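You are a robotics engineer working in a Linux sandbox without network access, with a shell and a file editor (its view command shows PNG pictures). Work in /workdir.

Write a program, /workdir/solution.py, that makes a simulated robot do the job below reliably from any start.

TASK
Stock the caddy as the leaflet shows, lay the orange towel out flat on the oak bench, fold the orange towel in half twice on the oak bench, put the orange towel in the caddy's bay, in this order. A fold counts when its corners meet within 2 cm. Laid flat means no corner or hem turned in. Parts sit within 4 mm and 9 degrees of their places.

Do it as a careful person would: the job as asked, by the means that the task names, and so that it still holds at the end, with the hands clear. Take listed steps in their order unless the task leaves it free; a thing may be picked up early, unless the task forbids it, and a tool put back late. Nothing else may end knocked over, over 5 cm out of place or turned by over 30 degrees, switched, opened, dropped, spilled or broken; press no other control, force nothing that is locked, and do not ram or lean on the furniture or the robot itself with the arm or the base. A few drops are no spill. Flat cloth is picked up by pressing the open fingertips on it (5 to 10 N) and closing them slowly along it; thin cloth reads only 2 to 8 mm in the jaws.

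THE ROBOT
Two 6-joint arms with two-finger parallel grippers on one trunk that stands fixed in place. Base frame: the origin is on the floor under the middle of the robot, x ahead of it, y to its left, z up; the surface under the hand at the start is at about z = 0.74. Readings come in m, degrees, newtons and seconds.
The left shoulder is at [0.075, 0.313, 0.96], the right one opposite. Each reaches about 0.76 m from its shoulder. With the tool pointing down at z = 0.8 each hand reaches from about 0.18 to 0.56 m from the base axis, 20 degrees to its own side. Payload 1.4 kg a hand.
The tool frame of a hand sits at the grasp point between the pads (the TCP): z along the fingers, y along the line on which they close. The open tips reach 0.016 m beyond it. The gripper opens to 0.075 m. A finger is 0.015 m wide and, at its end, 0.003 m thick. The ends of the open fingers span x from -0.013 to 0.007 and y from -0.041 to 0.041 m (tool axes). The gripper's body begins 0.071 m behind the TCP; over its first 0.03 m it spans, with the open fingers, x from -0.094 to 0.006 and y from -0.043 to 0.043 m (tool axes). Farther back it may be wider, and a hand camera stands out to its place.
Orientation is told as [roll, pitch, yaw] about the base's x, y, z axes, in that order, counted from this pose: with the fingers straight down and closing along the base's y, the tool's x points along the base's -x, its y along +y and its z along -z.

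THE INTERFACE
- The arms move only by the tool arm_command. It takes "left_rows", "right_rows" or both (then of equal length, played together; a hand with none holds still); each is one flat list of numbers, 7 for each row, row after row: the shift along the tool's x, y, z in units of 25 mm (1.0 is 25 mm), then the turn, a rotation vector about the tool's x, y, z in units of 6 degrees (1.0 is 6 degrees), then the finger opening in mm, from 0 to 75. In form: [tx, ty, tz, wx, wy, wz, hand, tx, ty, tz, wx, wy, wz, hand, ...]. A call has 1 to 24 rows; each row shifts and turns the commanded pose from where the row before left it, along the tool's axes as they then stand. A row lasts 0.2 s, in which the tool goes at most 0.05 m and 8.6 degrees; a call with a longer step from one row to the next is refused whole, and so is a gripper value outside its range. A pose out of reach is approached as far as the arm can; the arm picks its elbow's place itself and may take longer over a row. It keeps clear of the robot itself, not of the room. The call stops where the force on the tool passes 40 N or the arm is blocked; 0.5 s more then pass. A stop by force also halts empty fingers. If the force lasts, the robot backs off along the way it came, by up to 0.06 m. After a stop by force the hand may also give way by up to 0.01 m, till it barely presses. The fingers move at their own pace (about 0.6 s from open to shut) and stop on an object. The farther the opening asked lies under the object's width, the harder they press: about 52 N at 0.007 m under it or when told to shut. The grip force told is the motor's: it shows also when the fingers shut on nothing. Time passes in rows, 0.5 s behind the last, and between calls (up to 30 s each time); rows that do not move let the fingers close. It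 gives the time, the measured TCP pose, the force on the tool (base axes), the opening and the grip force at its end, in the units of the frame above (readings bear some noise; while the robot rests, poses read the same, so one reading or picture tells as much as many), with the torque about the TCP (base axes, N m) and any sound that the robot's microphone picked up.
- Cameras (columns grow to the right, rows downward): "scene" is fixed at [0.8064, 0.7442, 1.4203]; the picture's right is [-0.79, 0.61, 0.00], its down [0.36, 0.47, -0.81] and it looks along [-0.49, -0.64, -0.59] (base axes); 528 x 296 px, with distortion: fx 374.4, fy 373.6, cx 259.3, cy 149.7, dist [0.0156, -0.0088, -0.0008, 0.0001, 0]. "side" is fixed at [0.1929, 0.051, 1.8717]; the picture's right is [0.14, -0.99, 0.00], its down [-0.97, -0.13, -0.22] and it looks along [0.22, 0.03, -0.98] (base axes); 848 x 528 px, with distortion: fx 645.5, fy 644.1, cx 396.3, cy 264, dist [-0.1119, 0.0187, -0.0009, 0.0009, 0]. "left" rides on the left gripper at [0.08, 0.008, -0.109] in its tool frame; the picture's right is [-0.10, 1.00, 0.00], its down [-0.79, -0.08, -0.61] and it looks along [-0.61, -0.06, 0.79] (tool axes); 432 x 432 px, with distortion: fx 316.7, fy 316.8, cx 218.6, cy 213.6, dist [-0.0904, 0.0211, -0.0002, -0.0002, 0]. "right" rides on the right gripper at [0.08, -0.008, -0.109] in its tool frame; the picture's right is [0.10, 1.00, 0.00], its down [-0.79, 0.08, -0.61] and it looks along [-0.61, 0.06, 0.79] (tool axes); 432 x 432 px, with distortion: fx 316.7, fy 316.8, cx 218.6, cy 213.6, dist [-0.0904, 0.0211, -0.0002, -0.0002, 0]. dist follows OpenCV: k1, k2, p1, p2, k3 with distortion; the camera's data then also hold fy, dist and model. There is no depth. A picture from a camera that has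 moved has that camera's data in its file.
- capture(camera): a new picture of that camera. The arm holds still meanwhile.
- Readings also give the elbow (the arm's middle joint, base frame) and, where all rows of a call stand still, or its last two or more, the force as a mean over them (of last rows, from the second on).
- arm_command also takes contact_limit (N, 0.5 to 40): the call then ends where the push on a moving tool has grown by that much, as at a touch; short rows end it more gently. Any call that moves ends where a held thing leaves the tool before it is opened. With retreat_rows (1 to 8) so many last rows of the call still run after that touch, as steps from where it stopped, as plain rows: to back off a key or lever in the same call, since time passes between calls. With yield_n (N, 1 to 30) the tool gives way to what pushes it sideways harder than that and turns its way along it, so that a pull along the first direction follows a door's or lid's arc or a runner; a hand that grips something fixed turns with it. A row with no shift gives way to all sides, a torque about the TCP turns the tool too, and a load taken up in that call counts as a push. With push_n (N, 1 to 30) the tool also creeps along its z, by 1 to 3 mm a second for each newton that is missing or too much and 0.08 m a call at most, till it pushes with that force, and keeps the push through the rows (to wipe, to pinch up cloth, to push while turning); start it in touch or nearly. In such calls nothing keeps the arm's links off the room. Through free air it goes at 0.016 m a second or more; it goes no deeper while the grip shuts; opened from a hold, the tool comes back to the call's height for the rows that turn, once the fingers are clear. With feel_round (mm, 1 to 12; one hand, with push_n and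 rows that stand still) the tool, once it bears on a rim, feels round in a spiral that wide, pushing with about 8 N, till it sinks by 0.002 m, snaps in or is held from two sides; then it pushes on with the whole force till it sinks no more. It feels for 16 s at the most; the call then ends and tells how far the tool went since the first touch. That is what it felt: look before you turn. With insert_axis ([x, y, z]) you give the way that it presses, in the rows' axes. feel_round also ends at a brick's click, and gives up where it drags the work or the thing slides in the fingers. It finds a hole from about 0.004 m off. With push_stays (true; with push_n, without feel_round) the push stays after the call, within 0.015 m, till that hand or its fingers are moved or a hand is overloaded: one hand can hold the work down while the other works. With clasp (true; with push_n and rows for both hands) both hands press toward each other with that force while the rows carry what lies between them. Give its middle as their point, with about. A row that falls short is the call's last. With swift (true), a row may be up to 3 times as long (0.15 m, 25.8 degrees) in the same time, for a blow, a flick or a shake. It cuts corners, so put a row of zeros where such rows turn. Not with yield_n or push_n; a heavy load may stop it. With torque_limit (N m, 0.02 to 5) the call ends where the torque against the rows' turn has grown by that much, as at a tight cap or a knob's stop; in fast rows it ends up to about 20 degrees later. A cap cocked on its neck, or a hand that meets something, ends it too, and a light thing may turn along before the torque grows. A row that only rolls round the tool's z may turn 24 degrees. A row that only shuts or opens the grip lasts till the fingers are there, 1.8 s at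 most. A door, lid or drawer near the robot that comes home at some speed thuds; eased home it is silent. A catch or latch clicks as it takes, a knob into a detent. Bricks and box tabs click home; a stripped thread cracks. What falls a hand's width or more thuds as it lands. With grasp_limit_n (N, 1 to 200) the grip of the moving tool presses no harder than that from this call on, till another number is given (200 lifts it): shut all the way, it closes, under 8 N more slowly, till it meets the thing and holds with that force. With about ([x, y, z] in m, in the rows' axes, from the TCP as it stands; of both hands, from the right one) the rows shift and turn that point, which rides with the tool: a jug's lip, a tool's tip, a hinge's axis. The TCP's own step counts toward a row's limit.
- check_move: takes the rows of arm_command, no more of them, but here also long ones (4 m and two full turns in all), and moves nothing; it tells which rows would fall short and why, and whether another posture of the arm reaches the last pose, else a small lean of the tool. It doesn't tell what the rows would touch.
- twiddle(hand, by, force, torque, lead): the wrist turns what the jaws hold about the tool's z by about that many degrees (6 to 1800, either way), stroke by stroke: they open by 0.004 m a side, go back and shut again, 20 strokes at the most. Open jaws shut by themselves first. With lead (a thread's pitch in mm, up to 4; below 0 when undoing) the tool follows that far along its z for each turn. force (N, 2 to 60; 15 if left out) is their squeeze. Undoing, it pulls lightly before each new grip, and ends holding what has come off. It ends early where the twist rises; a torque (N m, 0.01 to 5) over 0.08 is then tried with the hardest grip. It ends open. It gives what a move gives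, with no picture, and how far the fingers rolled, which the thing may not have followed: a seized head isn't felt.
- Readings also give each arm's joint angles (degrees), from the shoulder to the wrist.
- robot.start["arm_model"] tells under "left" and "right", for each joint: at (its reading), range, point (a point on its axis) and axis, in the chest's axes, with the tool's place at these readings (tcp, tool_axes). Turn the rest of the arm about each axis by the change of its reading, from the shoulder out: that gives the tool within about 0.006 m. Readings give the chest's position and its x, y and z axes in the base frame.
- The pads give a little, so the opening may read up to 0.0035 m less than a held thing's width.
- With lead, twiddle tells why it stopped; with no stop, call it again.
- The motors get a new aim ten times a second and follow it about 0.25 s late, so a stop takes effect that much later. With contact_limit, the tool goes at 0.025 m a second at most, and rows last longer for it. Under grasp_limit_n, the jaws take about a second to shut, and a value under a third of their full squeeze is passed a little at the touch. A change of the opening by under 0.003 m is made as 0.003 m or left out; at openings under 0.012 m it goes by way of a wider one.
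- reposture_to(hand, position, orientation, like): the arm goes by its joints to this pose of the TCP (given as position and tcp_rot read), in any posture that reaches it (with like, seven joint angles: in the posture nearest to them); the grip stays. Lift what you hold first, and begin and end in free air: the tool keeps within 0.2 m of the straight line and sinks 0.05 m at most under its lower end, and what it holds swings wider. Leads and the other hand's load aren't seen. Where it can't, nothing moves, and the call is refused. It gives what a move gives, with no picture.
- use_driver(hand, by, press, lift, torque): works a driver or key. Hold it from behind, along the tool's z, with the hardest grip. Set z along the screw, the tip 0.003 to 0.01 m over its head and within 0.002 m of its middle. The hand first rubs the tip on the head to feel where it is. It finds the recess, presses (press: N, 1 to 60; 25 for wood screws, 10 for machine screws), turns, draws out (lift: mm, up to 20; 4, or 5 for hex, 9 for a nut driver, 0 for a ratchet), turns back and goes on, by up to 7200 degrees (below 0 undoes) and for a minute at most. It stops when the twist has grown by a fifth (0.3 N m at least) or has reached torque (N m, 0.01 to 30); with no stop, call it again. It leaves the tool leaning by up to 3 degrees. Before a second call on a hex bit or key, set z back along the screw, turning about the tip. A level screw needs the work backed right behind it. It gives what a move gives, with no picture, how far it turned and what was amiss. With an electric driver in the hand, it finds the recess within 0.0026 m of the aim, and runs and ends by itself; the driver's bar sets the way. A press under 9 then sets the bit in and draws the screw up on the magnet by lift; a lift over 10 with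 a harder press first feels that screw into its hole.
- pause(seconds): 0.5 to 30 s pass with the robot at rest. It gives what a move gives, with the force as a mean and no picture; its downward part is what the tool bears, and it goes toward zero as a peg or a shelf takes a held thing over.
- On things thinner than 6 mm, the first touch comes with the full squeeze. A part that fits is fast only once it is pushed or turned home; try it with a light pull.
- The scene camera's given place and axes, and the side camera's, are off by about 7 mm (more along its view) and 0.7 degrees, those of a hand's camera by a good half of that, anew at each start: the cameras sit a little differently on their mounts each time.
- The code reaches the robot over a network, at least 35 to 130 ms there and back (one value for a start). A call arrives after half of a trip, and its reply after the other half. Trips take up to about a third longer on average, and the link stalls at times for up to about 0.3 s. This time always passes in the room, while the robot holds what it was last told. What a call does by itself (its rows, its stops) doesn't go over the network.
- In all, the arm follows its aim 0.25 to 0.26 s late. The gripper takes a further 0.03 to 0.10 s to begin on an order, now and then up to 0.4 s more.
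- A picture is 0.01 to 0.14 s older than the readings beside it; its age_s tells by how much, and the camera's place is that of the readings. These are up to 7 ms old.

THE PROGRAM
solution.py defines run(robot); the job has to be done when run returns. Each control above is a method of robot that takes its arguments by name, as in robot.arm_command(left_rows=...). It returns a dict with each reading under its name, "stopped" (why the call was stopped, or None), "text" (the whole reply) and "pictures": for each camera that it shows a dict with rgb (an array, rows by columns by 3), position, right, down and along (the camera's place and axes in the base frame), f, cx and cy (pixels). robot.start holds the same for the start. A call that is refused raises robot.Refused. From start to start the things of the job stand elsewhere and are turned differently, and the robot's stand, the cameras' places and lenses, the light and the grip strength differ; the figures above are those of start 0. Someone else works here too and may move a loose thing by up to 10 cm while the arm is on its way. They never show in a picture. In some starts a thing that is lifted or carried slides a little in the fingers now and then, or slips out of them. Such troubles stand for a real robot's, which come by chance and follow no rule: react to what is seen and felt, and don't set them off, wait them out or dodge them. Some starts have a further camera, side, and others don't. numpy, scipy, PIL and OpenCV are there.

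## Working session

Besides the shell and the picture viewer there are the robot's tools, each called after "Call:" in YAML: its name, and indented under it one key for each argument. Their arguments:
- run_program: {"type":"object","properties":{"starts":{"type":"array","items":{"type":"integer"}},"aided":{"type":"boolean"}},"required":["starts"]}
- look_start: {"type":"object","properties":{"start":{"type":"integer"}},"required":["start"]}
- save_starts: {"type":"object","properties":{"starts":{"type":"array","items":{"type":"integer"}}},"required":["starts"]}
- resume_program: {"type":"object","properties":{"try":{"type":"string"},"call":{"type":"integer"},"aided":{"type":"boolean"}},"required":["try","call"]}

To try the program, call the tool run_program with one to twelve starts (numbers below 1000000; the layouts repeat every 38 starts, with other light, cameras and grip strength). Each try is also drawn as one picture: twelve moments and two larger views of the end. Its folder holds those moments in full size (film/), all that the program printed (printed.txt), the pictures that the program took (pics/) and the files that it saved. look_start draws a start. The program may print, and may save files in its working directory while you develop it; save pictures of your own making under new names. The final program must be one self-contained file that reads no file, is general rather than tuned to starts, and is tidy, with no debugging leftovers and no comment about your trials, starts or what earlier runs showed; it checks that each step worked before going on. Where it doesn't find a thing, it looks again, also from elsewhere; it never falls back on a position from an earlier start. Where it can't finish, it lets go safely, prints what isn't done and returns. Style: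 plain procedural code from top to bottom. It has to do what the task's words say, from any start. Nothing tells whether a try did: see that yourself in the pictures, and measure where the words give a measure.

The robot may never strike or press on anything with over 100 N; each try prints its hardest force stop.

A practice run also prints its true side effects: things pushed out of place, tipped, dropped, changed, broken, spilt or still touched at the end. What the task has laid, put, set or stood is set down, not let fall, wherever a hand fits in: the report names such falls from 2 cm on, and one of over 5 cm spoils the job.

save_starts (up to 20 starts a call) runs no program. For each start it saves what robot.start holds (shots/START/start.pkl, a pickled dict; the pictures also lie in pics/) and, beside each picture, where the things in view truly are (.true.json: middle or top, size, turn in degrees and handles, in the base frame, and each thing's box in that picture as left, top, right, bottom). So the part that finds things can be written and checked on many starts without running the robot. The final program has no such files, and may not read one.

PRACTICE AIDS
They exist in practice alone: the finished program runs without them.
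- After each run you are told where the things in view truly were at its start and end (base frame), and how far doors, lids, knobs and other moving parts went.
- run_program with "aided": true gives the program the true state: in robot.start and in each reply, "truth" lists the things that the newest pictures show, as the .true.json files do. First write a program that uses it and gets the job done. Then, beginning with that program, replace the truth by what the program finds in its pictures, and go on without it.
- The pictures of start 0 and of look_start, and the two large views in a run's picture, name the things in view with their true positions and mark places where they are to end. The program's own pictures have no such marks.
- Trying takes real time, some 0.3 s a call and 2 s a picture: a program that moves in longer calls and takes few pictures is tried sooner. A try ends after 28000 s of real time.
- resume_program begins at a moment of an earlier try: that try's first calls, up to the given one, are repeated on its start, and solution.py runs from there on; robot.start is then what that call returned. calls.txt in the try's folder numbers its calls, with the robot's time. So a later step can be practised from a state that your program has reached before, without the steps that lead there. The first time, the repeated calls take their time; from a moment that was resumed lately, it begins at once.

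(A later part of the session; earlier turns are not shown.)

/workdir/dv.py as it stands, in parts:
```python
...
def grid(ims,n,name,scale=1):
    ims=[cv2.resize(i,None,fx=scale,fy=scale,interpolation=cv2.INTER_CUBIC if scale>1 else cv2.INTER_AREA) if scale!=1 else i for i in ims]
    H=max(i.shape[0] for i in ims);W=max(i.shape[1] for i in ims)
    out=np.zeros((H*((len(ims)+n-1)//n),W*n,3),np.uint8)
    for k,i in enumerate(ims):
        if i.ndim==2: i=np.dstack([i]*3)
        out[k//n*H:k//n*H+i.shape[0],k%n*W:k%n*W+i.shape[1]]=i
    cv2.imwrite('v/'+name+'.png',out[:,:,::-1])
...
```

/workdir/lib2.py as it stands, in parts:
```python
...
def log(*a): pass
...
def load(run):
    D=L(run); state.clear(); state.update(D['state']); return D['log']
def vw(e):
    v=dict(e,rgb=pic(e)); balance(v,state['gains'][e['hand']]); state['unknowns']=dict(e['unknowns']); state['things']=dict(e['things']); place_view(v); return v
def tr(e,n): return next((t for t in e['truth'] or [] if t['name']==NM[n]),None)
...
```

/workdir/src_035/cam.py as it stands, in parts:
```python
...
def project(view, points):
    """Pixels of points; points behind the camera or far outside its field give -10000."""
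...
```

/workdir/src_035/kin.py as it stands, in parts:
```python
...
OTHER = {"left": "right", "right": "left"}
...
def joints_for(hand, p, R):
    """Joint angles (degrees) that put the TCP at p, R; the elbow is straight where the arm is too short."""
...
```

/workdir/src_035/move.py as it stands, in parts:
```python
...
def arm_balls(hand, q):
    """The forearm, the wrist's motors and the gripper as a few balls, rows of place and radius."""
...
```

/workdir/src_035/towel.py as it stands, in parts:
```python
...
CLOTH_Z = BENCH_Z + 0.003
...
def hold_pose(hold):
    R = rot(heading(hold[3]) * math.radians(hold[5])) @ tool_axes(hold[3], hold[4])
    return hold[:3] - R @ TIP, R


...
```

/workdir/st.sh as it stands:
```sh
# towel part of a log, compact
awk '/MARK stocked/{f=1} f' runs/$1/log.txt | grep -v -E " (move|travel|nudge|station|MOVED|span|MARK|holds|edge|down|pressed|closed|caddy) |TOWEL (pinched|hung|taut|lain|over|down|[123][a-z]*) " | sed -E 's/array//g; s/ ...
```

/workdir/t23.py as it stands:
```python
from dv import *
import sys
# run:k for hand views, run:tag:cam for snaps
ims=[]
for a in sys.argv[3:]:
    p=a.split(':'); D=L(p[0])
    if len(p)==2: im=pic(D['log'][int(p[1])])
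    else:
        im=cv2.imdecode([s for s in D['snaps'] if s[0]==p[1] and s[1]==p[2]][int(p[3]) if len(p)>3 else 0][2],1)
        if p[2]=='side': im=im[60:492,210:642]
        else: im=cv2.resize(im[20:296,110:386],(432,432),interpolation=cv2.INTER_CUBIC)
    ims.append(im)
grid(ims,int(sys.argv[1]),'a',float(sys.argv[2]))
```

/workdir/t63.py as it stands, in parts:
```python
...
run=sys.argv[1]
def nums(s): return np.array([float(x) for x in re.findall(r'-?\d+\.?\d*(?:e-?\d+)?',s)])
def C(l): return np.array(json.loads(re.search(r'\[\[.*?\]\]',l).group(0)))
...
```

Call:
resume_program:
  try: "035_start133"
  call: 4
  aided: true

```text
start 133: the program ran to its end; ended at 25 s after 6 calls; force stops 0; side effects: none; picture: runs/037_start133/film.png
truly, at the start (base frame, m): grey cleaning caddy middle [0.46, -0.437, 0.754], turned 75.0 degrees; blue screen spray middle [0.502, 0.319, 0.808], turned -94.0 degrees; red air blower middle [0.427, 0.322, 0.808], turned -94.0 degrees; white swab tube middle [0.432, 0.25, 0.787], turned -94.0 degrees; yellow key brush middle [0.497, 0.247, 0.798], turned -94.0 degrees; green gel tub middle [0.333, 0.33, 0.772], turned -94.0 degrees; purple lube bottle middle [0.304, 0.259, 0.786], turned -94.0 degrees; pink keycap puller middle [0.367, 0.255, 0.798], turned -94.0 degrees; orange towel middle [0.379, 0.061, 0.758], its own corners [[0.346, 0.096, 0.743], [0.278, 0.0, 0.748], [0.483, -0.015, 0.743], [0.442, 0.181, 0.743]], 38% lying open; oak bench top [0.607, -0.02, 0.74], turned -90.0 degrees; caddy's bay top [0.517, -0.452, 0.746], turned 75.0 degrees; beige supplies tray middle [0.405, 0.29, 0.746], turned -94.0 degrees
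truly, at the end (base frame, m): grey cleaning caddy middle [0.46, -0.437, 0.754], turned 75.0 degrees; blue screen spray middle [0.502, 0.319, 0.808], turned -94.0 degrees; red air blower middle [0.427, 0.322, 0.808], turned -94.0 degrees; white swab tube middle [0.432, 0.25, 0.787], turned -94.0 degrees; yellow key brush middle [0.497, 0.247, 0.798], turned -94.0 degrees; green gel tub middle [0.333, 0.33, 0.772], turned -94.0 degrees; purple lube bottle middle [0.304, 0.259, 0.786], turned -94.0 degrees; pink keycap puller middle [0.367, 0.255, 0.798], turned -94.0 degrees; orange towel middle [0.379, 0.061, 0.758], its own corners [[0.346, 0.096, 0.743], [0.278, 0.0, 0.748], [0.483, -0.015, 0.743], [0.442, 0.181, 0.743]], 38% lying open; oak bench top [0.607, -0.02, 0.74], turned -90.0 degrees; caddy's bay top [0.517, -0.452, 0.746], turned 75.0 degrees; beige supplies tray middle [0.405, 0.29, 0.746], turned -94.0 degrees; light tiles plug middle [0.5, -0.673, 1.0], turned -180.0 degrees; light tiles lead middle [0.442, -0.687, 1.012]; caddy leaflet middle [0.787, -0.101, 0.873], turned -91.0 degrees
01:52:40 01:52:53 3.8
```

```bash
cd /workdir; cp /tmp/sol035.py solution.py; cat dv.py; cat lib2.py; cat src/cam.py; sed -n 1,54p src/see.py
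```

```text
import pickle,cv2,numpy as np,glob
def L(run): return pickle.load(open(f'runs/{run}/log.pkl','rb'))
def grid(ims,n,name,scale=1):
    ims=[cv2.resize(i,None,fx=scale,fy=scale,interpolation=cv2.INTER_CUBIC if scale>1 else cv2.INTER_AREA) if scale!=1 else i for i in ims]
    H=max(i.shape[0] for i in ims);W=max(i.shape[1] for i in ims)
    out=np.zeros((H*((len(ims)+n-1)//n),W*n,3),np.uint8)
    for k,i in enumerate(ims):
        if i.ndim==2: i=np.dstack([i]*3)
        out[k//n*H:k//n*H+i.shape[0],k%n*W:k%n*W+i.shape[1]]=i
    cv2.imwrite('v/'+name+'.png',out[:,:,::-1])
def pic(e): return cv2.imdecode(e['png'],1)
import pickle
src=''.join(open(f).read() for f in ('src/kin.py','src/cam.py','src/see.py','prof.py','src/see2.py','src/cal.py','src/bench.py','src/move.py','src/survey.py','src/stock.py'))
import os
if os.path.exists('src/towel.py'): src+=open('src/towel.py').read()
open('/tmp/all.py','w').write(src)
exec(compile(src,'/tmp/all.py','exec'))
from dv import *
NM=dict(blue='blue screen spray',red='red air blower',white='white swab tube',yellow='yellow key brush',green='green gel tub',purple='purple lube bottle',pink='pink keycap puller',caddy='grey cleaning caddy',towel='orange towel',tray='beige supplies tray')
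np.set_printoptions(suppress=True,linewidth=200,legacy='1.25')
def log(*a): pass
def truth_of(t): return ''
def load(run):
    D=L(run); state.clear(); state.update(D['state']); return D['log']
def vw(e):
    v=dict(e,rgb=pic(e)); balance(v,state['gains'][e['hand']]); state['unknowns']=dict(e['unknowns']); state['things']=dict(e['things']); place_view(v); return v
def tr(e,n): return next((t for t in e['truth'] or [] if t['name']==NM[n]),None)
def draw(v,things,z=2):
    im=cv2.resize(np.clip(v['colour']*(0.6+0.4*v['clear'][...,None]),0,255).astype(np.uint8),None,fx=z,fy=z,interpolation=cv2.INTER_CUBIC)
    for t in things:
        own=(ring_edges() if t['name']=='caddy' else supply_edges(t,v['t']))[0]
        for o,c in ((own,(255,0,255)),(t.get('edges',[own[:0]])[0],(0,255,0))):
            for q in project(v,t['at']+o@t['axes'].T): cv2.circle(im,(int((q[0]+.5)*z*4-2),int((q[1]+.5)*z*4-2)),3,c,-1,cv2.LINE_AA,2)
    return im


# ---------------------------------------------------------------- cameras
# A view is a dict: rgb, K, dist, and the camera's place t and axes R (columns right, down, along).

def view_of(picture):
    R = np.column_stack([picture["right"], picture["down"], picture["along"]])
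    K = np.array([[picture["f"], 0, picture["cx"]], [0, picture.get("fy", picture["f"]), picture["cy"]], [0, 0, 1.0]])
    return {"rgb": np.ascontiguousarray(picture["rgb"]), "K": K, "dist": np.array(picture.get("dist", np.zeros(5)), float),
            "t": np.array(picture["position"], float), "R": rot(rotvec(R))}


def project(view, points):
    """Pixels of points; points behind the camera or far outside its field give -10000."""
    c = (np.asarray(points, float) - view["t"]) @ view["R"]
    depth = np.maximum(c[..., 2], 1e-6)
    x, y = c[..., 0] / depth, c[..., 1] / depth
    r2 = np.minimum(x * x + y * y, 100.0)
    k1, k2, p1, p2, k3 = view["dist"]
    gain = 1 + r2 * (k1 + r2 * (k2 + r2 * k3))
    K = view["K"]
    u = K[0, 0] * (x * gain + 2 * p1 * x * y + p2 * (r2 + 2 * x * x)) + K[0, 2]
    v = K[1, 1] * (y * gain + p1 * (r2 + 2 * y * y) + 2 * p2 * x * y) + K[1, 2]
    return np.where(((c[..., 2] > 0.01) & (r2 < 2.0))[..., None], np.stack([u, v], -1), -10000.0)


def rays(view, pixels):
    flat = cv2.undistortPoints(np.asarray(pixels, np.float64).reshape(-1, 1, 2), view["K"], view["dist"]).reshape(-1, 2)
    d = np.column_stack([flat, np.ones(len(flat))]) @ view["R"].T
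    return d / np.linalg.norm(d, axis=1, keepdims=True)


def on_level(view, pixels, z):
    """Where the pixels' rays meet the level z."""
    d = rays(view, pixels)
    return view["t"] + d * ((z - view["t"][2]) / np.minimum(d[:, 2], -1e-3))[:, None]


def sample(image, pixels):
    pixels = np.asarray(pixels, np.float32)
    flat = pixels.reshape(-1, pixels.shape[-2], 2) if pixels.ndim > 2 else pixels.reshape(-1, 1, 2)
    values = cv2.remap(image, flat[..., 0], flat[..., 1], cv2.INTER_LINEAR, borderMode=cv2.BORDER_CONSTANT, borderValue=0)
    return values.reshape(pixels.shape[:-1] + image.shape[2:])


# ---------------------------------------------------------------- colours
# Pictures are balanced so that oak has one standard tint. Ranges: hue (OpenCV), saturation, value.

OAK_TINT = np.array([1.0, 0.79, 0.56])
COLOURS = {"blue": (100, 121, 90, 255, 35, 255), "red": (178.5, 7, 135, 255, 35, 255),
           "yellow": (17, 33, 170, 255, 60, 255), "green": (40, 85, 90, 255, 30, 255),
           "purple": (123, 152, 75, 255, 30, 255), "pink": (156, 178.5, 85, 255, 55, 255),
           "teal": (50, 104, 14, 88, 55, 255), "white": (0, 180, 0, 54, 125, 255),
           "black": (0, 180, 0, 255, 0, 66), "oak": (12, 19, 95, 150, 90, 255),
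           "beige": (13, 23, 58, 93, 70, 255), "paper": (0, 180, 0, 57, 100, 255)}


def oak_gains(pictures):
    """Channel gains that give the oak in these pictures the standard tint."""
    pixels = np.concatenate([p[:int(0.4 * len(p)):3, ::3].reshape(-1, 3) for p in pictures])
    hue, saturation, value = cv2.cvtColor(pixels[None], cv2.COLOR_RGB2HSV)[0].T
    oak = pixels[(hue >= 11) & (hue <= 22) & (saturation > 80) & (saturation < 165) & (value > 100) & (value < 250)].astype(float)
    if len(oak) < 200:
        return np.ones(3)
    return OAK_TINT / np.median(oak / oak[:, :1], axis=0)


def balance(view, gains):
    view["colour"] = cv2.GaussianBlur(view["rgb"].astype(np.float32), (0, 0), 0.6) * gains.astype(np.float32)
    view["hsv"] = cv2.cvtColor(view["colour"] / 255.0, cv2.COLOR_RGB2HSV) * np.float32([0.5, 255, 255])
    view["masks"] = {}


def towel_colour(view):
    """Where the picture shows the towel's orange, also with its sheen or overexposed."""
    red, green, blue = np.moveaxis(view["colour"] + 1, -1, 0)
    warm, deep = np.log(red / green), np.log(green / blue)
    least = np.where((view["rgb"][..., 0] > 232) & (deep > 0.47), 0.24, np.clip(0.17 + 0.45 * deep, 0.31, 0.47))
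    return ((warm > least) & (warm < 0.5 + 0.6 * deep) & (warm < 1.05) & (deep > 0.16) & (red > 40)).astype(np.float32)


def colour_mask(view, colour):
    if colour == "orange" and colour not in view["masks"]:
        view["masks"][colour] = towel_colour(view)
    if colour not in view["masks"]:
        h0, h1, s0, s1, v0, v1 = COLOURS[colour]
        hue, saturation, value = np.moveaxis(view["hsv"], -1, 0)
        tinted = (hue >= h0) & (hue <= h1) if h0 < h1 else (hue >= h0) | (hue <= h1)
        mask = tinted & (saturation >= s0) & (saturation <= s1) & (value >= v0) & (np.minimum(value, 255) <= v1)
        view["masks"][colour] = mask.astype(np.float32)
    return view["masks"][colour]


# ---------------------------------------------------------------- shapes of the things
# Each supply is a turned shape: rows of height, radius (mm) and the colour of the band that ends there.

PROFILES = {
```

```bash
cd /workdir; cat > t64.py <<'E'
# crops round the loose corner in the views after fold 2, true corners marked
from lib2 import *
import sys,re
ims=[]
for s in sys.argv[1:]:
    log_=load(s)
    ks=[int(l.split()[1][1:]) for l in open(f'runs/{s}/log.txt') if 'MARK fold2' in l]
    k=ks[0]
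    for e in log_[k-4:k+1]:
        v=vw(e); T=tr(log_[k-1],'towel') ; C=np.array(T['own_corners'])
        c=project(v,C.mean(0)); d=np.linalg.norm(v['t']-C.mean(0)); half=int(0.05/d*316); z=300/(2*half)
        M=np.array([[z,0,150-z*c[0]],[0,z,150-z*c[1]]])
        im=cv2.warpAffine(v['rgb'],M,(300,300),flags=cv2.INTER_CUBIC)
        for p,col in zip(project(v,C[np.argsort(C[:,2])]),((0,0,255),(0,255,255),(0,255,0),(255,255,255))):
            cv2.circle(im,tuple((M@[*p,1]).round().astype(int).tolist()),2,col,-1)
        ims.append(im)
grid(ims,5,'a')
E
python t64.py 035_start129 035_start130 035_start133 035_start138
```

```text
(no output)
```

View /workdir/v/a.png

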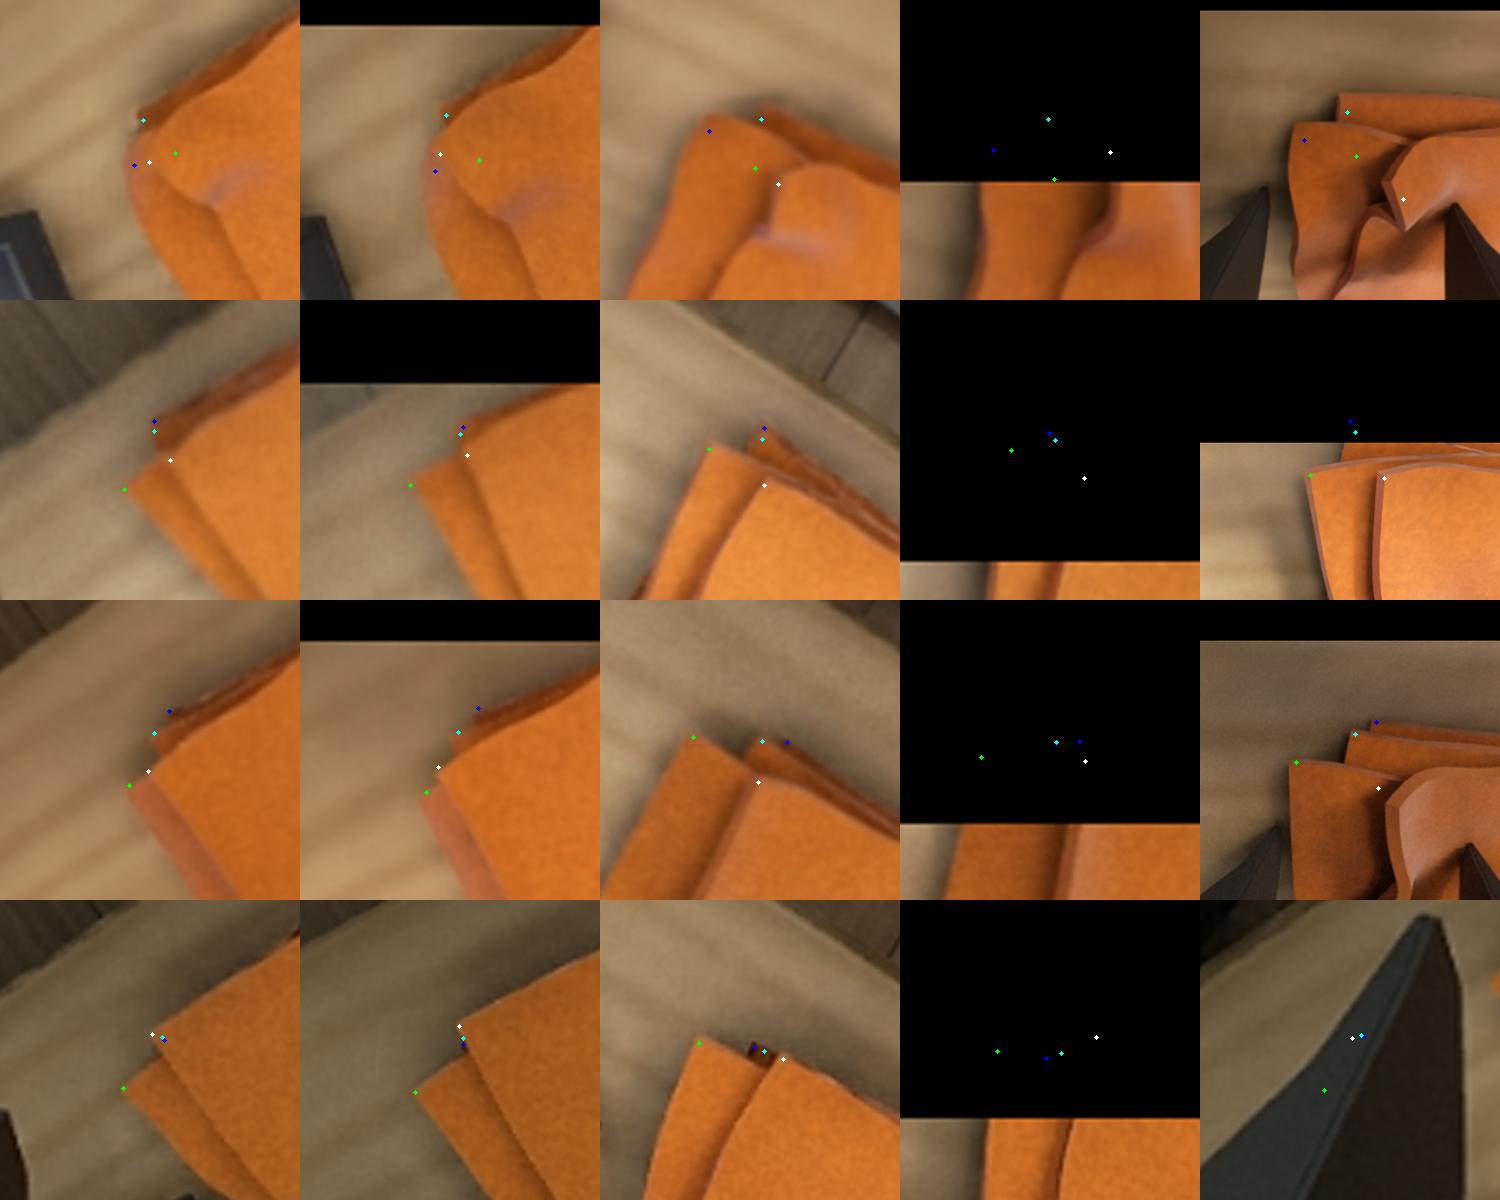

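```bash
cd /workdir; for s in 130 133 138 144; do awk '/ fold2 /{f=1} /MARK fold2/{f=0} f' runs/035_start$s/log.txt | grep -E " (edge|TOWEL (over|low|down|opened|2pinched)|fold2) " | cut -c1-150; done; python t23.py 4 0.85 035_start130:130 035_start130:131 035_start130:132 035_start133:149 035_start133:150 035_start133:151 035_start138:130 035_start138:131
```

```text
1060 #128 fold2 0.054 [(3.8, 'left', array([ 0.304,  0.172,  0.744, -5.505, 12.   , -7.958])), (-0.6, 'right', array([ 0.345,  0.168,  0.744,  6.495, 
1080 #130 TOWEL 2pinched [[273, 191, 756], [228, -77, 743], [229, -76, 749], [276, 193, 764]] 0.47 0.783 
1086 #131 edge 16 16 -0.0305
1086 #131 TOWEL over [[244, -25, 809], [227, -78, 743], [229, -77, 749], [251, -25, 816]] 0.26 0.827 
1088 #132 edge 16 16 -0.0001
1088 #132 TOWEL low [[244, -24, 779], [227, -78, 743], [229, -77, 749], [251, -24, 785]] 0.26 0.796 
1095 #133 TOWEL down [[245, -30, 776], [226, -79, 743], [228, -78, 749], [251, -31, 782]] 0.26 0.793 
1097 #133 TOWEL opened [[238, -69, 762], [223, -74, 743], [225, -73, 749], [234, -87, 763]] 0.27 0.775 
1317 #147 fold2 0.054 [(4.1, 'left', array([ 0.305,  0.183,  0.744,  0.893, 12.   , -7.958])), (-0.2, 'right', array([ 0.345,  0.183,  0.744, 12.893, 
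1340 #149 TOWEL 2pinched [[287, 210, 758], [259, -74, 743], [261, -80, 746], [283, 182, 794]] 0.47 0.794 
1346 #150 edge 16 16 -0.0325
1346 #150 TOWEL over [[273, -21, 807], [259, -74, 743], [261, -80, 746], [278, -57, 832]] 0.24 0.834 
1348 #151 edge 16 16 -0.0006
1348 #151 TOWEL low [[272, -18, 781], [259, -74, 743], [261, -81, 746], [277, -56, 804]] 0.24 0.804 
1354 #152 TOWEL down [[280, -22, 778], [255, -75, 743], [257, -81, 746], [285, -64, 799]] 0.25 0.801 
1357 #152 TOWEL opened [[272, -22, 781], [251, -77, 743], [254, -84, 746], [281, -65, 798]] 0.26 0.798 
1039 #128 fold2 0.054 [(-7.2, 'left', array([ 0.279,  0.173,  0.744,  2.922,  0.   , -7.958])), (-77.7, 'right', array([   0.297,    0.175,    0.744, 
1063 #130 TOWEL 2pinched [[239, 202, 764], [245, -97, 743], [244, -94, 752], [246, 195, 784]] 0.47 0.786 
1070 #131 edge 16 11 -0.0233
1070 #131 TOWEL over [[245, -34, 825], [245, -97, 743], [244, -94, 753], [251, -46, 843]] 0.25 0.843 
1072 #132 edge 16 12 0.0014
1072 #132 TOWEL low [[242, -45, 785], [245, -97, 743], [244, -94, 752], [250, -62, 805]] 0.26 0.805 
1076 #133 TOWEL down [[243, -51, 783], [251, -103, 744], [249, -100, 752], [253, -68, 803]] 0.26 0.803 
1078 #133 TOWEL opened [[244, -95, 762], [251, -104, 743], [249, -101, 748], [255, -118, 762]] 0.27 0.772 
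1208 #139 fold2 0.054 [(4.1, 'left', array([ 0.303,  0.186,  0.744,  0.546, 12.   , -7.958])), (-0.5, 'right', array([ 0.344,  0.181,  0.744, 12.546, 
1235 #141 TOWEL 2pinched [[262, -91, 750], [297, 181, 787], [294, 166, 781], [261, -96, 744]] 0.47 0.793 
1241 #142 edge 16 16 -0.0128
1241 #142 TOWEL over [[262, -91, 750], [287, -32, 830], [283, -39, 816], [261, -96, 744]] 0.27 0.83 
1243 #143 edge 16 16 -0.0002
1243 #143 TOWEL low [[262, -91, 750], [285, -47, 795], [281, -55, 780], [261, -96, 744]] 0.27 0.795 
1245 #144 TOWEL down [[263, -91, 750], [285, -54, 786], [282, -60, 771], [261, -96, 744]] 0.27 0.791 
1248 #144 TOWEL opened [[262, -91, 750], [286, -103, 758], [275, -75, 759], [260, -96, 744]] 0.27 0.775 
```

View /workdir/v/a.png

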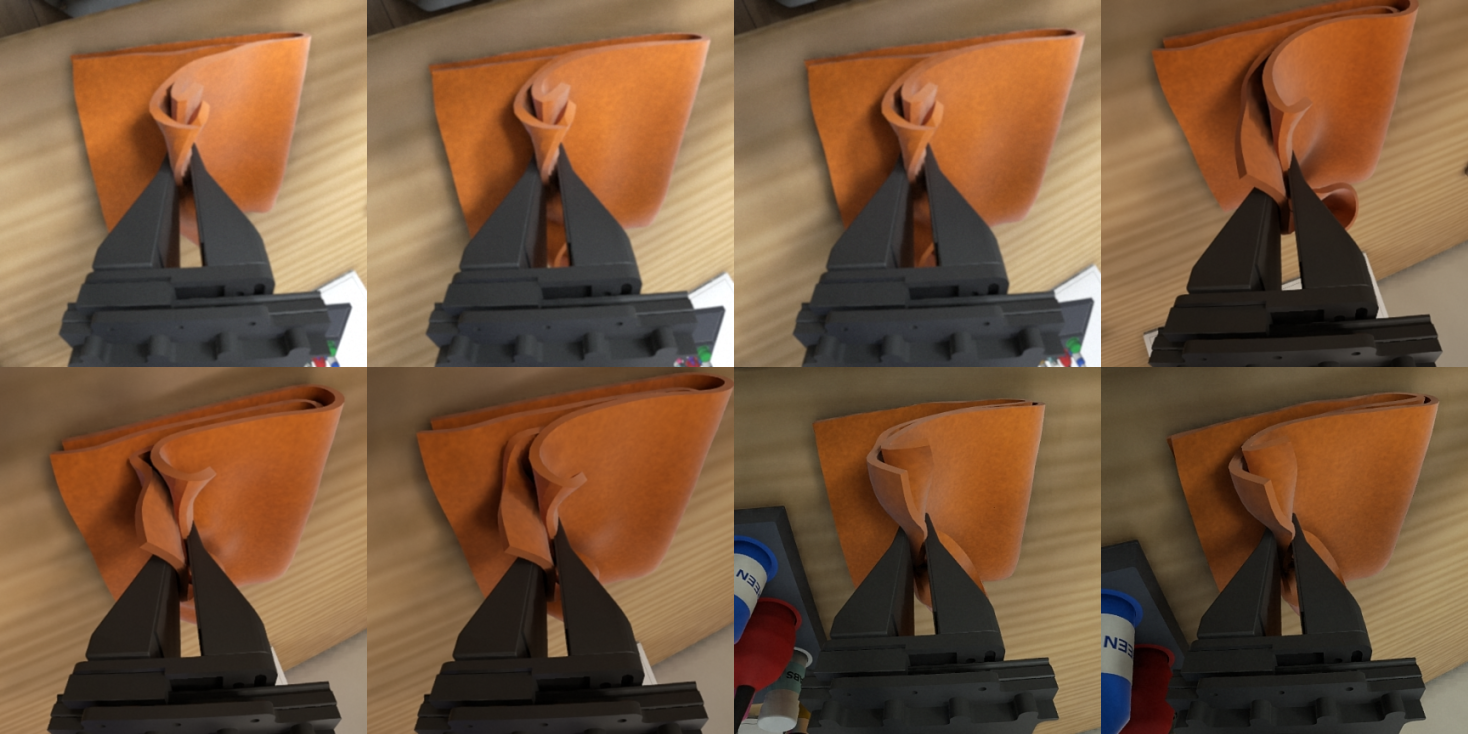

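```bash
cd /workdir; python t56.py 035 | cut -c1-420; sh st.sh 035_start131 200 | grep -v -E " (odds|pair|creases|room) " | sed -n 1,75p
```

```text
118 4 
125 11 @1001 0.38 0.66 x 0.67 x 0.67 x 0.67 x 0.69 DO 0.34 0.71 0.98
129 15 @628 0.4 0.94 x 0.92 x 0.91 x 0.94 0.93 1.0 x F1(305,307) F1(9,19) F2(25) <b 04 0> S(27) Sh(32) <b 078 32> S(31) <r 04 32> END(30) 0.27 |no| 0.27 DO way x 0.27 DO way x 0.27 DO way x 0.27 DO way x 0.27 DO way x 0.27 DO way x 0.27 DO way x
130 16 @673 0.37 0.97 0.96 1.0 F1(3,10) F2(20) <b 078 32> S(18) <b 04 32> S(18) <r 078 0> END(24) |OK|
131 17 @629 0.38 0.91 0.81 x 0.81 0.94 x 0.94 x 0.94 x 0.94 0.99 F1(7,32) |no| 0.51 0.51 0.51 0.99
132 18 @621 0.46 0.77 x 0.77 0.98 F1(14,15) F2(20) <b 078 0> S(21) Sh(21) <b 04 0> S(27) <r 078 32> END(23) 0.27 |no| 0.27 DO way x 0.27 DO way x 0.27 DO way x 0.27 DO way x 0.27 DO way x 0.27 DO way x 0.27 DO way x 0.27 DO way x 0.27 DO way x 0.27 DO way x 0.27 DO way x 0.27 DO way x 0.27 DO way x 0.27 DO way x 0.27 DO way x 0.27 DO way x 0.27 DO way x 0.27 DO way x 0.27 DO way x 0.27 DO way x |no|
133 19 @579 0.38 0.93 x 0.91 0.85 x 0.82 0.86 x 0.87 0.99 F1(6,12) F2(29) <b 04 0> S(36) <b 078 32> S(58) <r 04 32> END(53) 0.28 |no| 0.28 DO way x 0.28 DO way x 0.28 DO way x 0.28 DO way x 0.28 DO way x 0.28 DO way x 0.28 DO way x 0.28 DO way x 0.28 DO way x 0.28 DO way x 0.28 DO way x 0.28 DO way x 0.28 DO way x 0.28 DO way x 0.28 DO way x
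137 23 @670 0.38 0.94 0.91 0.99 1.0 F1(5,13) F2(19) <b 04 0> S(18) <b 078 32> S(34) <r 04 32> END(60) 0.29 |no| 0.29 DO way x 0.29 DO way x 0.29 DO way x 0.29 DO way x 0.29 DO way x 0.29 DO way x 0.29 DO way x 0.29 DO way x 0.29 DO way x 0.29 DO way x 0.29 DO way x 0.29 DO way x 0.29 DO way x 0.29 DO way x 0.29 DO way x 0.29 DO way x 0.29 DO way x 0.29 DO way x 0.29 DO way x 0.29 DO way x |no|
138 24 @620 0.41 x 0.46 0.9 0.98 F1(6,8) F2(26) Sh(26) <b 04 32> S(92) <r 078 0> END(80) 0.27 |no| 0.27 DO way x 0.27 DO way x
144 30 @625 0.4 0.7 0.92 0.96 0.96 1.0 F1(5,19) F2(30) |no| 0.27 DO 0.37 0.68 0.91 x 0.9 0.91
149 35 @620 0.4 0.92 0.92 0.94 0.61 x 0.59 0.8 x 0.8 0.91 0.97 0.98 0.95
151 37 @599 0.4 0.97 F1(12,16) F2(32) <b 04 32> S(26) <b 078 0> S(82) <r 04 0> END(29) 0.27 |no| 0.27 DO way x 0.27 DO way x 0.27 DO way x 0.27 DO way x 0.27 DO way x 0.27 DO way x 0.27 DO way x 0.27 DO way x 0.27 DO way x 0.27 DO way x 0.27 DO way x 0.27 DO way x 0.27 DO way x 0.27 DO way x 0.27 DO way x 0.27 DO way x 0.27 DO way x 0.27 DO way x 0.27 DO way x 0.27 DO way x |no|
640 #90 tray (([0.46 ,0.254,0.74 ]),10,0.92) [0.457,0.255,0.746] -81.0
647 #90 tray held 0.0023 [-2.2,-0.3,0.7]
660 #94 tray (([0.464,0.358,0.74 ]),10,0.85) [0.46,0.361,0.746] -81.0
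660 #94 patch 6.0 [([0.425,0.06 ,0.743]),([1.,0.,0.])]
677 #98 cloth 0.397 0 [0.542 0.011 0.743]
677 #98 TOWEL seen [[478,51,743],[403,-49,750],[649,-50,743],[600,140,744]] 0.38 0.795 
677 #98 shape [[0.405,-0.051],[0.661,-0.082],[0.606,0.111],[0.472,0.108]] [[172.0,200.0],[257.0,134.0]] [-0.005 0.007 0.005 -0.018] 1.046
766 #100 TOWEL opened [[297,236,743],[263,-79,743],[559,-50,743],[606,182,745]] 0.9 0.774 
792 #104 cloth 0.931 0 [0.428 0.068 0.743]
792 #104 TOWEL seen [[297,236,743],[263,-79,743],[564,-51,743],[607,179,745]] 0.91 0.774 
792 #104 shape [[0.258,-0.081],[0.543,-0.066],[0.626,0.181],[0.297,0.234]] [[318.0,261.0],[285.0,334.0]] [-0.01 0.02 -0.018 -0.006] 1.0
851 #106 TOWEL opened [[299,183,753],[305,-63,750],[516,-74,743],[593,189,747]] 0.75 0.792 
874 #110 cloth 0.839 0 [0.439 0.065 0.743]
874 #110 TOWEL seen [[287,207,749],[306,-84,743],[515,-74,743],[594,189,747]] 0.81 0.782 
874 #110 shape [[0.307,-0.057],[0.578,-0.084],[0.59,0.198],[0.283,0.204]] [[262.0,282.0],[272.0,307.0]] [0.015 -0.008 -0.01 -0.01 ] 1.023
916 #110 PINCH FAILED [0.0499,0.0499]
919 #110 TOWEL opened [[287,207,749],[306,-84,743],[515,-74,743],[594,190,742]] 0.81 0.782 
943 #114 cloth 0.85 0 [0.441 0.063 0.743]
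943 #114 TOWEL seen [[287,207,749],[306,-84,743],[515,-74,743],[594,189,747]] 0.81 0.782 
943 #114 shape [[0.289,-0.057],[0.586,-0.087],[0.589,0.197],[0.294,0.201]] [[258.0,284.0],[298.0,295.0]] [-0.002 -0.013 -0.01 0.003] 1.017
1017 #116 TOWEL opened [[248,-81,743],[479,-115,747],[591,170,748],[284,222,745]] 0.92 0.766 
1042 #120 cloth 0.973 0 [0.41 0.05 0.743]
1042 #120 TOWEL seen [[241,-90,743],[479,-115,747],[591,171,748],[283,222,746]] 0.94 0.767 
1042 #120 shape [[0.243,-0.109],[0.524,-0.103],[0.603,0.172],[0.282,0.224]] [[280.0,324.0],[336.0,286.0]] [-0.015 -0.011 -0.009 -0.008] 0.995
1078 #120 PINCH FAILED [0.0499,0.0499]
1080 #120 TOWEL opened [[241,-90,743],[479,-115,747],[592,169,742],[283,222,746]] 0.94 0.767 
1108 #124 cloth 0.971 0 [0.409 0.049 0.743]
1108 #124 TOWEL seen [[241,-90,743],[479,-115,747],[591,170,748],[283,222,746]] 0.94 0.767 
1108 #124 shape [[0.243,-0.114],[0.507,-0.101],[0.613,0.169],[0.281,0.224]] [[265.0,336.0],[340.0,290.0]] [-0.018 -0.002 -0.018 -0.009] 0.987
1151 #124 PINCH FAILED [0.0598,0.0598]
1153 #124 TOWEL opened [[241,-90,743],[479,-115,747],[591,171,747],[283,222,746]] 0.94 0.767 
1178 #128 cloth 0.966 0 [0.41 0.051 0.743]
1178 #128 TOWEL seen [[241,-90,743],[479,-115,747],[591,171,748],[283,222,746]] 0.94 0.767 
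1178 #128 shape [[0.244,-0.107],[0.528,-0.1],[0.601,0.173],[0.282,0.224]] [[284.0,323.0],[333.0,282.0]] [-0.013 -0.013 -0.009 -0.007] 0.994
1217 #128 PINCH FAILED [0.0699,0.0699]
1220 #128 TOWEL opened [[241,-90,743],[479,-115,747],[592,171,742],[283,222,746]] 0.94 0.767 
1244 #132 cloth 0.967 0 [0.41 0.051 0.743]
1244 #132 TOWEL seen [[241,-90,743],[479,-115,747],[591,171,748],[283,222,746]] 0.94 0.767 
1244 #132 shape [[0.244,-0.101],[0.513,-0.104],[0.61,0.171],[0.282,0.225]] [[269.0,333.0],[328.0,292.0]] [-0.007 -0.008 -0.015 -0.009] 0.996
1318 #134 TOWEL opened [[292,-114,743],[582,-104,757],[583,209,743],[274,201,746]] 0.98 0.761 
1343 #138 cloth 1.023 0 [0.439 0.05 0.743]
1343 #138 TOWEL seen [[292,-114,743],[597,-102,749],[585,210,743],[274,201,746]] 0.99 0.75 
1343 #138 shape [[0.292,-0.112],[0.603,-0.099],[0.584,0.211],[0.274,0.202]] [[311.0,310.0],[314.0,311.0]] [-0.003 0.006 -0.003 -0.007] 1.014
1344 #138 fold1 3.2 {'left': ([0.57915492,0.18928041,0.74175 ,-42.911275 ,24. ,-4.17781726]),'right': ([0.59091011,-0.0420004 ,0.74175 ,37.088725 ,30. ,4.17781726])}
1394 #144 TOWEL low [[291,-113,743],[346,-33,754],[297,167,782],[278,200,746]] 0.46 0.782 
1404 #146 TOWEL opened [[288,-113,743],[284,-119,753],[287,170,765],[278,200,746]] 0.49 0.77 
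1436 #150 cloth 0.522 0 [0.353 0.038 0.748]
1436 #150 TOWEL seen [[288,-113,743],[284,-119,750],[259,174,743],[278,200,746]] 0.51 0.763 
1436 #150 shape [[0.29,-0.126],[0.443,-0.115],[0.417,0.201],[0.259,0.189]] [[153.0,158.0],[317.0,318.0]] [-0.006 -0.002 0.002 -0.016] 1.016
1437 #150 shape [[0.29,-0.126],[0.443,-0.115],[0.417,0.201],[0.259,0.189]] [[153.0,158.0],[317.0,318.0]] [-0.006 -0.002 0.002 -0.016] 1.016
1437 #150 ROUND ['fold the towel twice','put the towel in the bay']
1454 #154 cloth 0.537 0 [0.355 0.039 0.743]
1454 #154 TOWEL seen [[288,-113,743],[284,-119,750],[259,174,743],[278,200,746]] 0.51 0.763 
1454 #154 shape [[0.291,-0.128],[0.446,-0.116],[0.42,0.205],[0.26,0.192]] [[156.0,160.0],[322.0,322.0]] [-0.007 -0.002 -0.001 -0.015] 1.014
1519 #156 TOWEL opened [[422,-79,743],[436,-88,747],[419,207,743],[449,218,743]] 0.49 0.771 
1544 #160 cloth 0.533 0 [0.508 0.062 0.743]
1544 #160 TOWEL seen [[421,-78,743],[434,-86,747],[424,212,743],[450,219,744]] 0.51 0.766 
1544 #160 shape [[0.417,-0.09],[0.57,-0.103],[0.602,0.224],[0.437,0.216]] [[153.0,165.0],[306.0,329.0]] [-0.014 -0.002 -0.009 -0.004] 1.017
1621 #162 TOWEL opened [[405,-80,743],[407,-72,750],[455,233,749],[451,233,743]] 0.49 0.77 
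1646 #166 cloth 0.532 0 [0.503 0.067 0.743]
1646 #166 TOWEL seen [[405,-80,743],[407,-72,750],[455,233,749],[451,233,743]] 0.51 0.761 
1646 #166 shape [[0.399,-0.079],[0.558,-0.101],[0.601,0.215],[0.448,0.235]] [[161.0,154.0],[318.0,319.0]] [-0.01 -0.003 0.004 -0.009] 1.019
1718 #168 TOWEL opened [[588,-89,743],[278,-88,743],[268,223,743],[572,228,746]] 0.99 0.753 
1742 #172 cloth 1.005 0 [0.435 0.066 0.743]
1742 #172 TOWEL seen [[588,-89,743],[278,-88,743],[268,222,743],[572,228,746]] 0.99 0.753 
1742 #172 shape [[0.286,-0.085],[0.597,-0.091],[0.584,0.222],[0.273,0.217]] [[302.0,312.0],[310.0,311.0]] [0.005 -0.004 -0.004 0. ] 1.013
1743 #172 fold1 3.5 {'left': ([0.5691096 ,0.19975655,0.74175 ,-45.07692971,18. ,-4.17781726]),'right': ([0.58329022,-0.03301817,0.74175 ,34.92307029,30. ,4.17781726])}
1801 #178 TOWEL low [[295,-57,755],[279,-88,743],[272,224,743],[313,195,767]] 0.51 0.777 
1807 #180 TOWEL opened [[287,-81,749],[277,-91,743],[272,223,743],[279,213,763]] 0.51 0.763 
1838 #184 cloth 0.507 0 [0.354 0.066 0.748]
1838 #184 Traceback (most recent call last):
 File "solution.py",line 2596,in run
 part()
 ~~~~^^
 File "solution.py",line 2594,in <lambda>
```

```bash
cd /workdir; awk '$1>=1042 && $1<=1082' runs/035_start131/log.txt | grep -v -E " (odds|creases|room|station|shape) " | cut -c1-260; grep -h -B6 "PINCH FAILED" runs/035_start*/log.txt | grep -E "PINCH FAILED" | awk '{print $5,$6}' | sort | uniq -c | sort -k1 -n -r | head -30
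```

```text
1042 #120 move r 13  [ 0.2895 -0.3889  0.971 ] [-0.5  1.1  1. ] 75.0  stops so far: 2
1042 #120 cloth 0.973 0 [0.41  0.05  0.743]
1042 #120 TOWEL seen [[241, -90, 743], [479, -115, 747], [591, 171, 748], [283, 222, 746]] 0.94 0.767 
1042 #120 pair 5.2 [0.595 0.17 ] [0.287 0.219] 2.3 {'l': [0.557, 0.166, -96.13, 24.0], 'r': [0.303, 0.185, -42.13, -12.0]}
1042 #120 travel l 0.0 0.012 [0.075 0.034]
1051 #120 move l 28  [0.5495 0.163  0.7874] [-7.7 -4.8 -4.3] 49.9  stops so far: 2
1053 #120 move l 4  [0.5561 0.1697 0.7723] [-1.1  1.8 -1.3] 49.9  stops so far: 2
1054 #120 nudge l [ 3.4 -0.8 -4.5] [ 5.  -0.8 -1.3] 
1055 #120 nudge l [-0.8  0.1 -0.4] [-1.   0.1  0.6] 
1056 #120 nudge l [-1.7  0.2 -0.2] [-1.   0.7 -0.4] 
1057 #120 nudge l [-0.9 -0.1  0.9] [-1.3  0.4 -0.6] 
1058 #120 nudge l [ 0.1 -1.2  0.3] [0.4 0.2 0.4] 
1059 #120 nudge l [ 1.  -0.4 -0.5] [-5.5  0.7  1.1] 
1060 #120 nudge l [ 0.8 -0.4 -1. ] [ 0.1 -0.7  0.5] 
1061 #120 nudge l [ 1.9 -0.5 -0. ] [-1.2  1.8  0.5] 
1062 #120 nudge l [ 0.4 -0.2 -2.6] [3.2 0.  0.6] 
1063 #120 nudge l [ 0.2 -0.  -1.7] [0.4 0.  2. ] 
1064 #120 nudge l [-0.1  0.  -0.4] [-1.1  1.5  2.5] 
1065 #120 nudge l [-0.1  0.2 -0.6] [-0.1  0.8  3.5] 
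1066 #120 nudge l [-0.8  0.7 -1.5] [ 2.5 -0.3 10.2] 
1068 #120 nudge l [-0.1  0.  -0.1] [ 2.3 -0.1 10.8] 
1068 #120 pressed left [ 2.5 -0.5  0.3 -0.3 -0.3  0.8] [2.3, -0.1, 10.8] stops so far: 2
1068 #120 travel r 0.24 -0.004 [0.073 0.032]
1072 #120 move r 19  [0.3265 0.1639 0.8035] [ 17.8 -16.1  13.9] 49.9  right hand out of reach, approached as far as the arm can: row 17 (row 17: the arm would meet the other arm; short by 0.032 m and 2.0 degrees) | stops so far: 2
1073 #120 move r 6  [0.3266 0.1639 0.8042] [ 18.  -16.1  32.6] 49.9  right hand out of reach, approached as far as the arm can: row 1 (row 1: the arm would meet the other arm; short by 0.008 m and 0.0 degrees) | stops so far: 2
1074 #120 nudge r [0. 0. 0.] [-2.1 -3.4  0.1] 
1075 #120 nudge r [0. 0. 0.] [-3.3 -3.1  0.7] 
1075 #120 nudge r [ 0.   0.1 -0. ] [-3.7 -3.3  0.6] 
1076 #120 nudge r [0. 0. 0.] [-2.4 -3.   0.7] 
1077 #120 nudge r [0. 0. 0.] [-3.3 -3.2  0.8] 
1078 #120 nudge r [ 0.  -0.  -0.1] [-3.  -3.2  0.9] 
1078 #120 PINCH FAILED [0.0499, 0.0499]
1080 #120 move l 9 t [0.5612 0.1652 0.7627] [ 1.6 -2.   2.7] 49.9  stops so far: 2
1080 #120 move r 9 t [0.3472 0.141  0.8291] [ 20.2 -23.3  25. ] 49.9  stops so far: 2
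1080 #120 TOWEL opened [[241, -90, 743], [479, -115, 747], [592, 169, 742], [283, 222, 746]] 0.94 0.767 
     23 [0.075] 
     20 [0.0749] 
     16 [0.0746] 
     12 [0.0747] 
      6 [0.0745] 
      4 [0.0738] 
      3 [0.0499, 0.0499]
      2 [0.0, 0.0038]
      1 [0.0751] 
      1 [0.0743] 
      1 [0.0736] 
      1 [0.07, 0.07]
      1 [0.0699, 0.0699]
      1 [0.0698, 0.0698]
      1 [0.0598, 0.0598]
      1 [0.0597, 0.0601]
      1 [0.05, 0.0497]
      1 [0.0498, 0.05]
      1 [0.0495, 0.0499]
      1 [0.0053, 0.0]
      1 [0.0045, 0.0]
      1 [0.0042, 0.0]
      1 [0.0038, 0.0]
      1 [0.0, 0.0066]
      1 [0.0, 0.0065]
      1 [0.0, 0.0046]
```

```bash
cd /workdir; grep -h -o -E "would meet[a-z' ]*" runs/03[345]_start*/log.txt | sort | uniq -c; cat > t65.py <<'E'
from lib2 import *
import re,glob,ast
def nums(s): return np.array([float(x) for x in re.findall(r'-?\d+\.?\d*(?:e-?\d+)?',s)])
load('035_start130')
rows=[]
for f in sorted(glob.glob('runs/03[45]_start*/log.txt')):
    pairs=[];pl=None
    for l in open(f):
        w=l.split()
        if len(w)<3: continue
        if w[2]=='cloth': pairs=[];pl=None;met=False
        elif w[2]=='pair' and '{' in l: pairs.append(ast.literal_eval(l[l.index('{'):]))
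        elif w[2]=='move' and w[3]=='l' and pairs and pl is None:
            p=nums(l.split('[')[1])[:2]; pl=min(pairs,key=lambda q:np.linalg.norm(np.array(q['l'][:2])-p))
        elif pl and 'meet the other' in l: met=True
        elif pl and (w[2]=='closed' or w[2]=='PINCH'):
            H={h:np.array([*pl[h[0]][:2],CLOTH_Z,*pl[h[0]][2:],0]) for h in OTHER}
            q={h:joints_for(h,*hold_pose(H[h])) for h in OTHER}; B={h:arm_balls(h,q[h]) for h in OTHER}
            D=np.linalg.norm(B['left'][:,None,:3]-B['right'][:,:3],axis=2)-B['left'][:,None,3]-B['right'][:,3]
            i,j=np.unravel_index(D.argmin(),D.shape)
            rows.append((D.min(),f[5:17],met,i,j,pl)); pl=None;pairs=[]
for r in sorted(rows,key=lambda r:r[0])[:34]: print('%.3f'%r[0],*r[1:])
print(len(rows),[('%.3f'%r[0],r[1]) for r in rows if r[2]])
E
python t65.py
```

```text
     52 would meet the other arm
     86 would meet the robot's body
0.003 035_start144 False 11 13 {'l': [0.426, 0.131, 8.802, 36.0], 'r': [0.493, -0.022, 17.802, 18.0]}
0.004 034_start85/ False 11 13 {'l': [0.33, -0.011, -9.972, 24.0], 'r': [0.379, -0.146, 74.028, 42.0]}
0.004 034_start84/ False 11 13 {'l': [0.368, 0.134, 17.635, 30.0], 'r': [0.461, -0.018, 26.635, 12.0]}
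0.010 034_start78/ False 11 13 {'l': [0.421, 0.122, -11.787, 24.0], 'r': [0.42, -0.099, 12.213, 6.0]}
0.010 035_start149 False 11 13 {'l': [0.512, 0.057, -94.635, 18.0], 'r': [0.292, 0.104, -55.635, -12.0]}
0.011 034_start90/ False 11 13 {'l': [0.295, 0.152, -11.172, -6.0], 'r': [0.299, -0.065, 27.828, 12.0]}
0.012 034_start90/ False 11 13 {'l': [0.522, 0.197, -98.72, 18.0], 'r': [0.291, 0.167, -44.72, 6.0]}
0.014 035_start144 False 11 13 {'l': [0.311, 0.169, -22.583, 12.0], 'r': [0.273, -0.034, -13.583, -6.0]}
0.015 034_start82/ True 11 11 {'l': [0.468, 0.288, -100.153, -12.0], 'r': [0.252, 0.29, 88.847, 36.0]}
0.015 034_start85/ False 12 9 {'l': [0.398, 0.001, -118.733, 36.0], 'r': [0.28, -0.008, -184.733, -6.0]}
0.016 035_start132 True 11 13 {'l': [0.538, 0.141, -102.662, 24.0], 'r': [0.304, 0.129, -48.662, 6.0]}
0.016 034_start78/ False 9 13 {'l': [0.405, 0.001, 36.216, 12.0], 'r': [0.442, -0.129, 30.216, 42.0]}
0.017 034_start76/ False 11 13 {'l': [0.413, 0.176, -21.233, 30.0], 'r': [0.383, -0.039, 2.767, 6.0]}
0.017 035_start149 False 11 13 {'l': [0.558, 0.183, 47.315, 18.0], 'r': [0.603, 0.029, 11.315, 42.0]}
0.017 034_start96/ False 11 13 {'l': [0.572, 0.144, -26.362, 36.0], 'r': [0.634, -0.023, 12.638, 42.0]}
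0.017 034_start90/ False 11 13 {'l': [0.468, 0.193, 20.952, 12.0], 'r': [0.511, 0.025, 29.952, 36.0]}
0.017 034_start85/ False 11 9 {'l': [0.401, 0.002, -116.335, 36.0], 'r': [0.275, -0.012, -182.335, -6.0]}
0.018 034_start76/ False 11 13 {'l': [0.281, 0.198, -11.531, 0.0], 'r': [0.28, -0.047, 12.469, 0.0]}
0.018 034_start85/ False 5 0 {'l': [0.35, -0.146, -14.884, 42.0], 'r': [0.568, -0.16, 114.116, 0.0]}
0.018 034_start89/ False 11 13 {'l': [0.257, 0.137, -40.88, 0.0], 'r': [0.251, -0.096, 13.12, -12.0]}
0.018 035_start125 True 11 13 {'l': [0.484, 0.2, -79.432, 0.0], 'r': [0.279, 0.155, -40.432, 6.0]}
0.018 035_start131 True 11 13 {'l': [0.547, 0.161, -96.645, 24.0], 'r': [0.309, 0.177, -42.645, -6.0]}
0.019 034_start82/ False 11 13 {'l': [0.488, 0.23, -4.364, 12.0], 'r': [0.452, 0.022, 4.636, 24.0]}
0.019 035_start131 False 11 13 {'l': [0.567, 0.14, -33.398, 24.0], 'r': [0.487, -0.076, -9.398, 24.0]}
0.019 034_start85/ False 12 12 {'l': [0.42, 0.004, -126.548, 36.0], 'r': [0.275, -0.033, 32.452, 6.0]}
0.020 035_start151 False 11 13 {'l': [0.582, 0.11, 21.482, 24.0], 'r': [0.623, -0.057, 45.482, 36.0]}
0.020 035_start125 True 11 13 {'l': [0.501, 0.207, -93.898, 0.0], 'r': [0.261, 0.163, -39.898, 0.0]}
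0.020 034_start78/ False 11 13 {'l': [0.279, 0.076, -8.621, 0.0], 'r': [0.307, -0.154, 30.379, 18.0]}
0.020 034_start82/ False 11 13 {'l': [0.492, 0.204, 32.748, 12.0], 'r': [0.524, 0.05, 11.748, 42.0]}
0.020 035_start133 False 11 13 {'l': [0.307, 0.136, -9.946, 12.0], 'r': [0.311, -0.083, 29.054, 24.0]}
0.020 034_start79/ False 11 13 {'l': [0.498, 0.153, 16.923, 6.0], 'r': [0.532, -0.011, 25.923, 36.0]}
0.021 034_start89/ False 11 13 {'l': [0.403, 0.227, 27.418, 6.0], 'r': [0.466, 0.072, 36.418, 36.0]}
0.021 034_start76/ False 11 13 {'l': [0.348, 0.219, -28.128, 12.0], 'r': [0.278, -0.013, -4.128, 0.0]}
0.021 035_start133 False 11 13 {'l': [0.445, 0.142, 13.9, 6.0], 'r': [0.468, -0.02, 22.9, 36.0]}
154 [('0.015', '034_start82/'), ('0.022', '034_start82/'), ('0.026', '034_start83/'), ('0.024', '034_start90/'), ('0.020', '035_start125'), ('0.026', '035_start125'), ('0.018', '035_start125'), ('0.023', '035_start129'), ('0.028', '035_start131'), ('0.035', '035_start131'), ('0.029', '035_start131'), ('0.018', '035_start131'), ('0.025', '035_start131'), ('0.034', '035_start132'), ('0.016', '035_start132'), ('0.024', '035_start133'), ('0.030', '035_start133'), ('0.028', '035_start133'), ('0.031', '035_start144'), ('0.028', '035_start149')]
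```

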